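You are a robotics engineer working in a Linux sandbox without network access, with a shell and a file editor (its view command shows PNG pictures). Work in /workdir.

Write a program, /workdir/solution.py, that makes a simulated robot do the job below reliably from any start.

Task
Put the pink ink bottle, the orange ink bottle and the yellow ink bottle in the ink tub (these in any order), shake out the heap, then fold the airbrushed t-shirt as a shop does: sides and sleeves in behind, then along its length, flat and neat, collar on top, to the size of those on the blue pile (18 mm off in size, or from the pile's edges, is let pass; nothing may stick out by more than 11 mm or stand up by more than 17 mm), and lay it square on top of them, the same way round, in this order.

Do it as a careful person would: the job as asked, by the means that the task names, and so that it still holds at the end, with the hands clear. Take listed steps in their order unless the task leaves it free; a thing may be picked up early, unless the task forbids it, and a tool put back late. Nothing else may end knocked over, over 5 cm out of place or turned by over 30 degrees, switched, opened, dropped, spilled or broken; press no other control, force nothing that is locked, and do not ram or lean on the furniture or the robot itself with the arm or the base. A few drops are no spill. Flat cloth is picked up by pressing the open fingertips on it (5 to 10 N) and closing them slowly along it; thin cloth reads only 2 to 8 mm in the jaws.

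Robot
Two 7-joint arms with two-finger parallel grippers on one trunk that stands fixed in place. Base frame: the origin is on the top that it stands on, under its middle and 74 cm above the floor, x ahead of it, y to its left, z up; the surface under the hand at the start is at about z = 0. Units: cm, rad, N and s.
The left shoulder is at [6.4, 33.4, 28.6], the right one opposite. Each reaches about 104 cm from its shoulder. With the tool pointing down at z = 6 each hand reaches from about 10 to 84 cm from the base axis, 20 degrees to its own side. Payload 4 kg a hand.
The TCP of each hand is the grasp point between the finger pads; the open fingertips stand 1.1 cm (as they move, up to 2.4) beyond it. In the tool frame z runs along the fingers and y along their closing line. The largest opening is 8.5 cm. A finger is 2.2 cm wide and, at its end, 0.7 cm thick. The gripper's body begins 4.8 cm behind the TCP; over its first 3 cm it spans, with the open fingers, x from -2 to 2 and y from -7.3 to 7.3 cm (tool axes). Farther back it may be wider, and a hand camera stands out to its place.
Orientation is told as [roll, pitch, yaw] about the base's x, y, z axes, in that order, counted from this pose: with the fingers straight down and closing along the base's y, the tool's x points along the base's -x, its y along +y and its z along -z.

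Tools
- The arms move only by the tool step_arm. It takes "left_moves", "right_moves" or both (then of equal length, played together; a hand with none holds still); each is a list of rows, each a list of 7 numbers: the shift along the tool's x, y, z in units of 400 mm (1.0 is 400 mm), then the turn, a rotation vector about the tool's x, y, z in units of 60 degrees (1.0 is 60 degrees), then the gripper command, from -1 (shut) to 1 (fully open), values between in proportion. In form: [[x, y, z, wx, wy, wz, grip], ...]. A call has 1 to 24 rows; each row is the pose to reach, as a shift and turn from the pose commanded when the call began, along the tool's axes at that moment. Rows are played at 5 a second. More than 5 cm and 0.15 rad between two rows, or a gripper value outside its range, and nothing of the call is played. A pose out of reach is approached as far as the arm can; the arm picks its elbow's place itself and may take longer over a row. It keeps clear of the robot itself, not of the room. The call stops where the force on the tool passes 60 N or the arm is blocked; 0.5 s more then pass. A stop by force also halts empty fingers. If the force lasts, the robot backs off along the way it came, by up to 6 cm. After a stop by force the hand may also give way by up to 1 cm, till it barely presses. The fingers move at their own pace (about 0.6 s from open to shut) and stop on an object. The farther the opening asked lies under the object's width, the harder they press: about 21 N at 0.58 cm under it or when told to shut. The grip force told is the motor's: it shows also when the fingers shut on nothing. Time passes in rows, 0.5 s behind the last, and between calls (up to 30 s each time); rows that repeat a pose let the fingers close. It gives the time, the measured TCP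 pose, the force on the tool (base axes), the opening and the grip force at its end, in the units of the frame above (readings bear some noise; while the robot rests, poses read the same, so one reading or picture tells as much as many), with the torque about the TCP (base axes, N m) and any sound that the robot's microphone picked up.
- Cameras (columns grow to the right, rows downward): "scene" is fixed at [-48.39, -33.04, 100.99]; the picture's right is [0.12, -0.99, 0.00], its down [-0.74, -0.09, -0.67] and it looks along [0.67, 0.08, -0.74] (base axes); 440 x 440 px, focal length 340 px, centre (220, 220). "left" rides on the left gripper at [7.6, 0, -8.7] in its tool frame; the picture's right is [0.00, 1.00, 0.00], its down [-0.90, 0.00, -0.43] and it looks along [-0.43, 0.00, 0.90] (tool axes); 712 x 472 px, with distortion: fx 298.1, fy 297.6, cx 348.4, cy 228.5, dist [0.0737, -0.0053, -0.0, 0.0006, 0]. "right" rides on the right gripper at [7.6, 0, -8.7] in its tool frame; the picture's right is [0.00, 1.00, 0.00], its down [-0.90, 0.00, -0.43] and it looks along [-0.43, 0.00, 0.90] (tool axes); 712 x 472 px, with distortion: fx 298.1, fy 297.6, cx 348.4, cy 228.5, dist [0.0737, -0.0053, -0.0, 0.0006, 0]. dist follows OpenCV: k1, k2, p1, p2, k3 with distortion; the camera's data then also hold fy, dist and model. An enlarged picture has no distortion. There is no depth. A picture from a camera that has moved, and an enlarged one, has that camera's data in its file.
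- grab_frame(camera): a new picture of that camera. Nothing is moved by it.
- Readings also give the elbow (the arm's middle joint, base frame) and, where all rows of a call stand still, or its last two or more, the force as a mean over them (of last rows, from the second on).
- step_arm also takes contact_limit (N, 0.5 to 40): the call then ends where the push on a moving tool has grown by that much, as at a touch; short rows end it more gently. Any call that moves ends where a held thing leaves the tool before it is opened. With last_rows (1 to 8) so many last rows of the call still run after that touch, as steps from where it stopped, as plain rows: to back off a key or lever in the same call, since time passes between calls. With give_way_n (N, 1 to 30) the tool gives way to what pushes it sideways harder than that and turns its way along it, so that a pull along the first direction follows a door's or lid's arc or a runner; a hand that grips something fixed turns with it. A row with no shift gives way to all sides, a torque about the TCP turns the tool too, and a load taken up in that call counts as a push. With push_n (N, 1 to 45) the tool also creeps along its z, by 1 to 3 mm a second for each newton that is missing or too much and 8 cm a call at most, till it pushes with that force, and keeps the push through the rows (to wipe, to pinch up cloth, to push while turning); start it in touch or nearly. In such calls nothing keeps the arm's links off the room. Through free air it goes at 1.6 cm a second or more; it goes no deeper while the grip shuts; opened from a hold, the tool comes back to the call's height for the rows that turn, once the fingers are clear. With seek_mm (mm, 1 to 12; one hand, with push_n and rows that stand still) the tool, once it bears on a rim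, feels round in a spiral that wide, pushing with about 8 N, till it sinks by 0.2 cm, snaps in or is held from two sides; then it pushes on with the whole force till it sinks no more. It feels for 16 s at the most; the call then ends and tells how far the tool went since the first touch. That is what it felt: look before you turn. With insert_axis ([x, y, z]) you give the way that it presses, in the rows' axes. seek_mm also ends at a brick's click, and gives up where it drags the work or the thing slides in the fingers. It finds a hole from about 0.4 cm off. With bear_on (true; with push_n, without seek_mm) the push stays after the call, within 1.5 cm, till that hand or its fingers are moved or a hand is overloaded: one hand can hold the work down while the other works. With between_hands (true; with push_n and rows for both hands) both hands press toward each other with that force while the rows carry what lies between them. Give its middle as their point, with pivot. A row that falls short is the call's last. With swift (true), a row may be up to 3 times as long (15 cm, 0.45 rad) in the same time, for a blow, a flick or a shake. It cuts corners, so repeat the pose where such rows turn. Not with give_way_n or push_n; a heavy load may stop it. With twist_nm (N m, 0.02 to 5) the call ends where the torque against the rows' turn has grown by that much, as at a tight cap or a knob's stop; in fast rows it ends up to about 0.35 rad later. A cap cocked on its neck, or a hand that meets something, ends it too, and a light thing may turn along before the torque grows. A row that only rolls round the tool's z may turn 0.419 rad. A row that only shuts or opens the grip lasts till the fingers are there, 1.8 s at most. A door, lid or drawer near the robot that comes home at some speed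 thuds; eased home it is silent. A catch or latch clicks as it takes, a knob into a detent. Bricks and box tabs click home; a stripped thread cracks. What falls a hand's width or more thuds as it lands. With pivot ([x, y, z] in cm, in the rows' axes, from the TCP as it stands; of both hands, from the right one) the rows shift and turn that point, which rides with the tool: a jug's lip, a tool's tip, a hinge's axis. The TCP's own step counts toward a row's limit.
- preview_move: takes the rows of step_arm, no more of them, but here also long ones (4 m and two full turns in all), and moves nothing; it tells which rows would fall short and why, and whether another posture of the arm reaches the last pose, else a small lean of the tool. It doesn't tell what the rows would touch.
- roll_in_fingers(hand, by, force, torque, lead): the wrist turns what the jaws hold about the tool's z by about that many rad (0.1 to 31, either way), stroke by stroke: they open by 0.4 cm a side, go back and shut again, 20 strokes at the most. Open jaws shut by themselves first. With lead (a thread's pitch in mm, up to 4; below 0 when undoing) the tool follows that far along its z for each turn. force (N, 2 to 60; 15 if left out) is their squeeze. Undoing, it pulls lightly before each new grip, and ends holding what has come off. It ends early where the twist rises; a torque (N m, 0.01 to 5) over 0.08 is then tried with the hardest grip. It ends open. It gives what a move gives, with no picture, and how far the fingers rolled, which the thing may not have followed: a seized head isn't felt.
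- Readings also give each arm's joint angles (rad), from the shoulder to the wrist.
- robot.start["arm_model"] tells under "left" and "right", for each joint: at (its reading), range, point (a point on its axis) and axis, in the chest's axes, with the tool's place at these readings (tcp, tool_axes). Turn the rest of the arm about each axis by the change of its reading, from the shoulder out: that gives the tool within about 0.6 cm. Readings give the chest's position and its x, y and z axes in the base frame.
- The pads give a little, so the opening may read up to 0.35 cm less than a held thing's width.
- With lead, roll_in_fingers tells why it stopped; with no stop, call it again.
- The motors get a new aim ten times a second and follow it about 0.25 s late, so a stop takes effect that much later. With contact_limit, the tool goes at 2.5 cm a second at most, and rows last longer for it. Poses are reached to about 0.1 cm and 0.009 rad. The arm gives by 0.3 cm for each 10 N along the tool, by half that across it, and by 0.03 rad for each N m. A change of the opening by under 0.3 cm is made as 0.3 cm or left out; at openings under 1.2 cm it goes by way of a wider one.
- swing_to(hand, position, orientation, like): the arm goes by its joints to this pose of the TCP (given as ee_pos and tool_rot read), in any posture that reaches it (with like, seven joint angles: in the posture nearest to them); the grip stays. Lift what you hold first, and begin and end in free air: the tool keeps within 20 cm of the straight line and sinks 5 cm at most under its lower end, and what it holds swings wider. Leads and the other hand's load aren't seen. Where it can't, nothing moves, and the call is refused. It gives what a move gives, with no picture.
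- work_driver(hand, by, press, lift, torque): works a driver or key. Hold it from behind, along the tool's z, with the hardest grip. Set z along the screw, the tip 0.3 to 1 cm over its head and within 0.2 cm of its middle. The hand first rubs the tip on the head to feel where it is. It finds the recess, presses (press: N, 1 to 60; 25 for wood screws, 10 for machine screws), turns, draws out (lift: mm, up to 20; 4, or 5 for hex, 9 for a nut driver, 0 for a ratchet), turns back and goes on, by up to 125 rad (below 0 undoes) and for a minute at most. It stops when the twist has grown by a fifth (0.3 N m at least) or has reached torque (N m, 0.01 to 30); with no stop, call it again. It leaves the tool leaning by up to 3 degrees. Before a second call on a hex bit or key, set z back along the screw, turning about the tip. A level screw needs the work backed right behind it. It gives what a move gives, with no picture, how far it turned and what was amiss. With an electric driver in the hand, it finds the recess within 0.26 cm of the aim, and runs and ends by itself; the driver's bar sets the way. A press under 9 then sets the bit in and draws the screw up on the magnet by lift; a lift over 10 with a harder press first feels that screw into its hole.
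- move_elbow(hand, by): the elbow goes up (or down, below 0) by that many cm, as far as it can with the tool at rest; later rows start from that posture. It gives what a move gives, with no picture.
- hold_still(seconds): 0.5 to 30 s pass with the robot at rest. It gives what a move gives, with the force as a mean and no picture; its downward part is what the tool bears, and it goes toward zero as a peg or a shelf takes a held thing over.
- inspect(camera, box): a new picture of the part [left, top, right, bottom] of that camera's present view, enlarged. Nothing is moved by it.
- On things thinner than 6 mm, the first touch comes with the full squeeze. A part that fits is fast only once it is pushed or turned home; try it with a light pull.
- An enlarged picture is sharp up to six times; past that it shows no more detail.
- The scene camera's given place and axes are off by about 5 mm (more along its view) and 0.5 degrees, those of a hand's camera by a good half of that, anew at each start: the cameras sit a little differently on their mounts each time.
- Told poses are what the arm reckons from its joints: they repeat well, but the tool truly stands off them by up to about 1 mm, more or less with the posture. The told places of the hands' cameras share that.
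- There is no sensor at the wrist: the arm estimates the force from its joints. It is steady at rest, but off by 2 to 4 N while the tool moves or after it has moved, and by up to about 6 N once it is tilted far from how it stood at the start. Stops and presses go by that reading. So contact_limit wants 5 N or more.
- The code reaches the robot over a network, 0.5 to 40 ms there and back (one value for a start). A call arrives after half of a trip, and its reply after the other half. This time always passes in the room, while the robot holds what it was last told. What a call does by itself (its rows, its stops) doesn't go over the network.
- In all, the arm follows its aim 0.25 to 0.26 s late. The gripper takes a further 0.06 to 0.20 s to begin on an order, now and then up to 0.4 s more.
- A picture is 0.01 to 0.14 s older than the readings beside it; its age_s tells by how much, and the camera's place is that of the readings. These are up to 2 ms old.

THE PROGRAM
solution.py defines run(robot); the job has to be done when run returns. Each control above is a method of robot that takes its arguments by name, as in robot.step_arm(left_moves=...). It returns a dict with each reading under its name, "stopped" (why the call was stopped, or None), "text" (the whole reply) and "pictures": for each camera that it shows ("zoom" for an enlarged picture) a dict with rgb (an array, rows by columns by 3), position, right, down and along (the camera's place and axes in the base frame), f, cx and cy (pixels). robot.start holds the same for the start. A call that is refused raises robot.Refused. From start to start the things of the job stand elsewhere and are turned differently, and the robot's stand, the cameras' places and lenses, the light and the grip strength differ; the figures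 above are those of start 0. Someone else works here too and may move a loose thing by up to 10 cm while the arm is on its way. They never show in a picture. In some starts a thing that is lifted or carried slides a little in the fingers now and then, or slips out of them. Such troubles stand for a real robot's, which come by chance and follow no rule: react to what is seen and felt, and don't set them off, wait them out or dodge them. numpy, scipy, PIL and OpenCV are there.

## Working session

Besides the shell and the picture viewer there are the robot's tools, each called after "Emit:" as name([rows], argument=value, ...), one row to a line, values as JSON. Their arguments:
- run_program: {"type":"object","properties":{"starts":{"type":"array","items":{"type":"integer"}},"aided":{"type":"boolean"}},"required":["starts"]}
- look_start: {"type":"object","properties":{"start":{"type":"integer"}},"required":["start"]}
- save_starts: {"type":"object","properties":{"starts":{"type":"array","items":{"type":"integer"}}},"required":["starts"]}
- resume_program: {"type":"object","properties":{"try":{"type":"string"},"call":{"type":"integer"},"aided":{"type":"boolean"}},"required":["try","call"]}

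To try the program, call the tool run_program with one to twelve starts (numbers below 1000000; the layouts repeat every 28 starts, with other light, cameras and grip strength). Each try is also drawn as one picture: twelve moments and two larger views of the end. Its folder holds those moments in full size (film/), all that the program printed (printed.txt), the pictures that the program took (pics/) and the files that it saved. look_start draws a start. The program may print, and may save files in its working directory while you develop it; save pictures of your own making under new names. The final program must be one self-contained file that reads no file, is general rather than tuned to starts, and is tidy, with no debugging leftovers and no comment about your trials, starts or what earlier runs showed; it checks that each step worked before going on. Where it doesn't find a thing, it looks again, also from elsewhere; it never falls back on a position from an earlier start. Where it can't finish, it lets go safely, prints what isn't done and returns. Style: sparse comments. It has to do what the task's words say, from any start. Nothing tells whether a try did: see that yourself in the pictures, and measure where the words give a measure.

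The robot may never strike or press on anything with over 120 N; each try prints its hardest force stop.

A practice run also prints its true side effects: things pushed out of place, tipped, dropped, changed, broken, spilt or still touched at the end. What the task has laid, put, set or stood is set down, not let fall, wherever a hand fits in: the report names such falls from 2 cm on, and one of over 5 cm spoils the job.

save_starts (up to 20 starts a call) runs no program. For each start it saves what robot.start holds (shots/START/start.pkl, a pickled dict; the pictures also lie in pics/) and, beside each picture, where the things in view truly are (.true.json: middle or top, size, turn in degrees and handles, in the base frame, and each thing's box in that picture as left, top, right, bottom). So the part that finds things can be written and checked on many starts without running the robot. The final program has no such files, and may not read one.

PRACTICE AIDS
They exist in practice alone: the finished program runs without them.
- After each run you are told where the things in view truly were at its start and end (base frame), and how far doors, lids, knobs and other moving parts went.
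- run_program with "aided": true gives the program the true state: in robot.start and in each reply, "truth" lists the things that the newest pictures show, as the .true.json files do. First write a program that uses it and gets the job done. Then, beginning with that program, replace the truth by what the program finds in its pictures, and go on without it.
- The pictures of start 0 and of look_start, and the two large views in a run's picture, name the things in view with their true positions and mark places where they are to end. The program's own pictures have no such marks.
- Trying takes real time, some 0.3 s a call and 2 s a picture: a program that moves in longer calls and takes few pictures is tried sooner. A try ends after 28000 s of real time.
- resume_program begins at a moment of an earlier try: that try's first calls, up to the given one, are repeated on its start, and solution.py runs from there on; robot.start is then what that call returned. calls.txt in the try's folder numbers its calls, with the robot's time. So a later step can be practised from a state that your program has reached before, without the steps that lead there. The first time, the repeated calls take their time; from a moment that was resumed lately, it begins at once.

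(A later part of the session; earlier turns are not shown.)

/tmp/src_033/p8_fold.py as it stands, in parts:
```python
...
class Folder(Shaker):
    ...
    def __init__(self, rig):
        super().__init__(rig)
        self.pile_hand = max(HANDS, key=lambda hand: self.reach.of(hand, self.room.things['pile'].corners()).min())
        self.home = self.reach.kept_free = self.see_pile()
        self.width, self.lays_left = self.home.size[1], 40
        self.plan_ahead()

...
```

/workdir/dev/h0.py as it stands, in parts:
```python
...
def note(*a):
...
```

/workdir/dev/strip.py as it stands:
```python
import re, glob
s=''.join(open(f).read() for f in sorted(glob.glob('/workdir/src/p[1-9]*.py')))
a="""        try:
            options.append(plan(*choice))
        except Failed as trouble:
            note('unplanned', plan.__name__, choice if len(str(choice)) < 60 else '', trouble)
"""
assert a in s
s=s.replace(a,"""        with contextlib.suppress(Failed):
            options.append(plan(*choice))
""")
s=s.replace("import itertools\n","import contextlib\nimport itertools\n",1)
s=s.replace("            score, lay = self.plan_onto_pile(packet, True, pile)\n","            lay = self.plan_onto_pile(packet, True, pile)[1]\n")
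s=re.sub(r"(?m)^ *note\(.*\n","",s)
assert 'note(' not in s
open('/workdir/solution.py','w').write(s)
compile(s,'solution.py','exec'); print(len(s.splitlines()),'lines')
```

View /tmp/a.png

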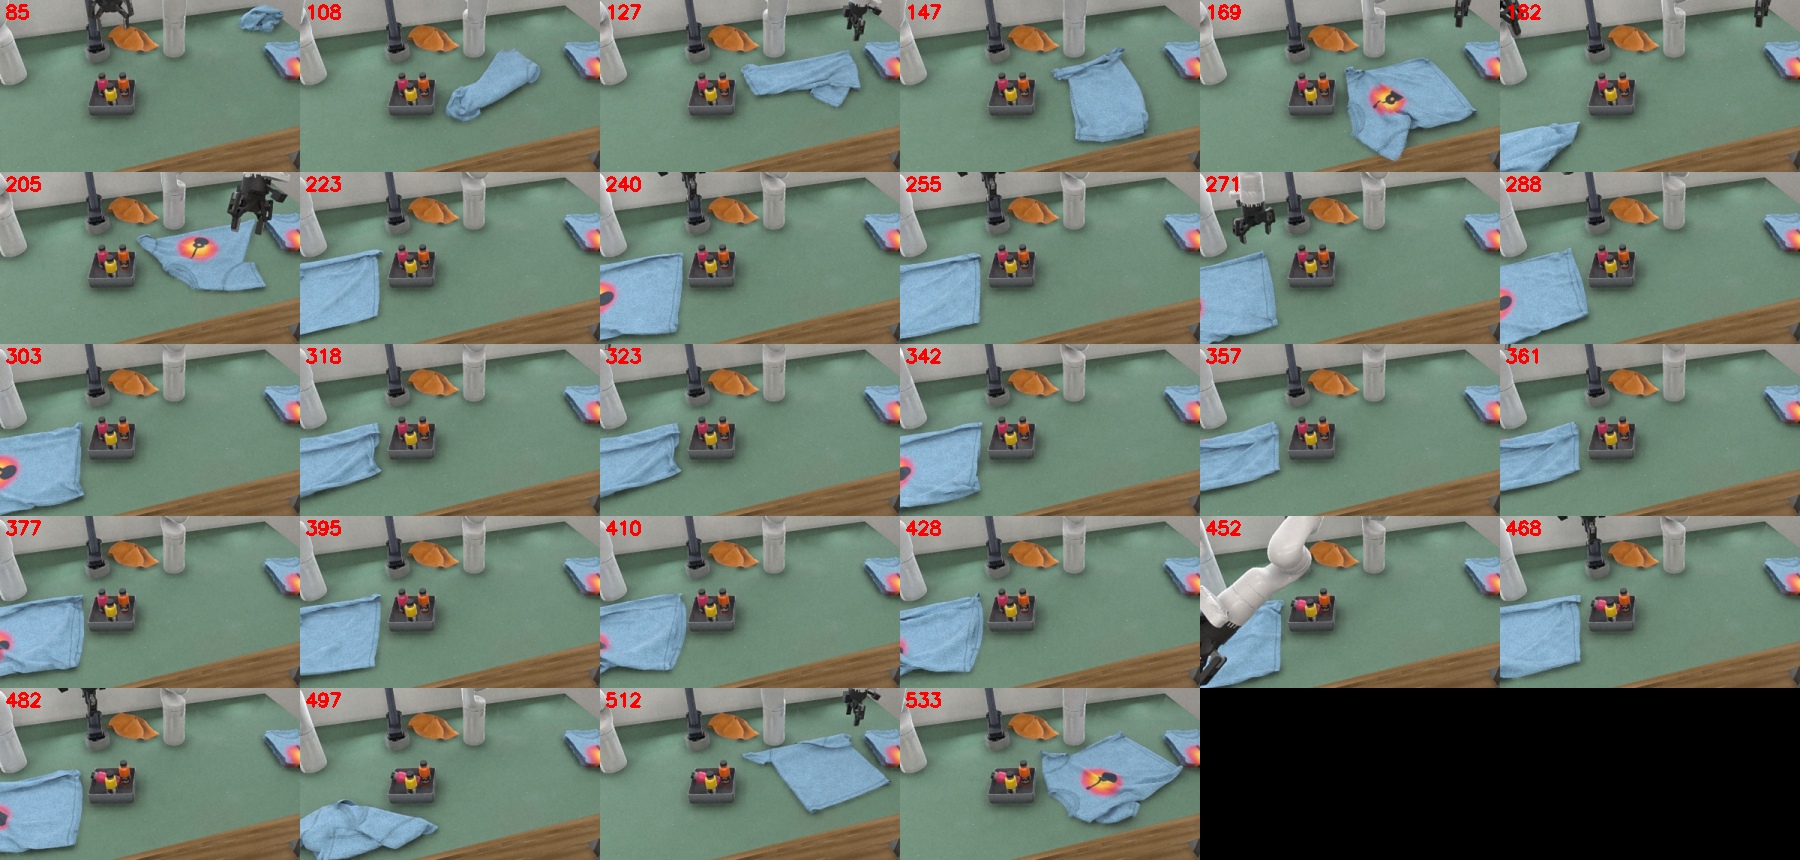

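```bash
cd /workdir; sed -i 's/self.width, self.lays_left = self.home.size\[1\], 40/self.width, self.lays_left = self.home.size[1], 60/' src/p8_fold.py; python dev/strip.py; diff runs/033_start56/solution.py solution.py; python dev/lint.py | grep -v "^unused \."; grep -c "note(\|truth\|[^_.a-z]open(" solution.py; timeout 200 python dev/fake.py 3 | tail -n 2
```

```text
2790 lines
2219c2219
<         self.width, self.lays_left = self.home.size[1], 40
---
>         self.width, self.lays_left = self.home.size[1], 60
attrs never read set()
longest line 141
0
Stopped: the bottles are not all in the tub
Not done: put the ink bottles in the tub; shake out the t-shirt, fold it and lay it neatly on the pile
```

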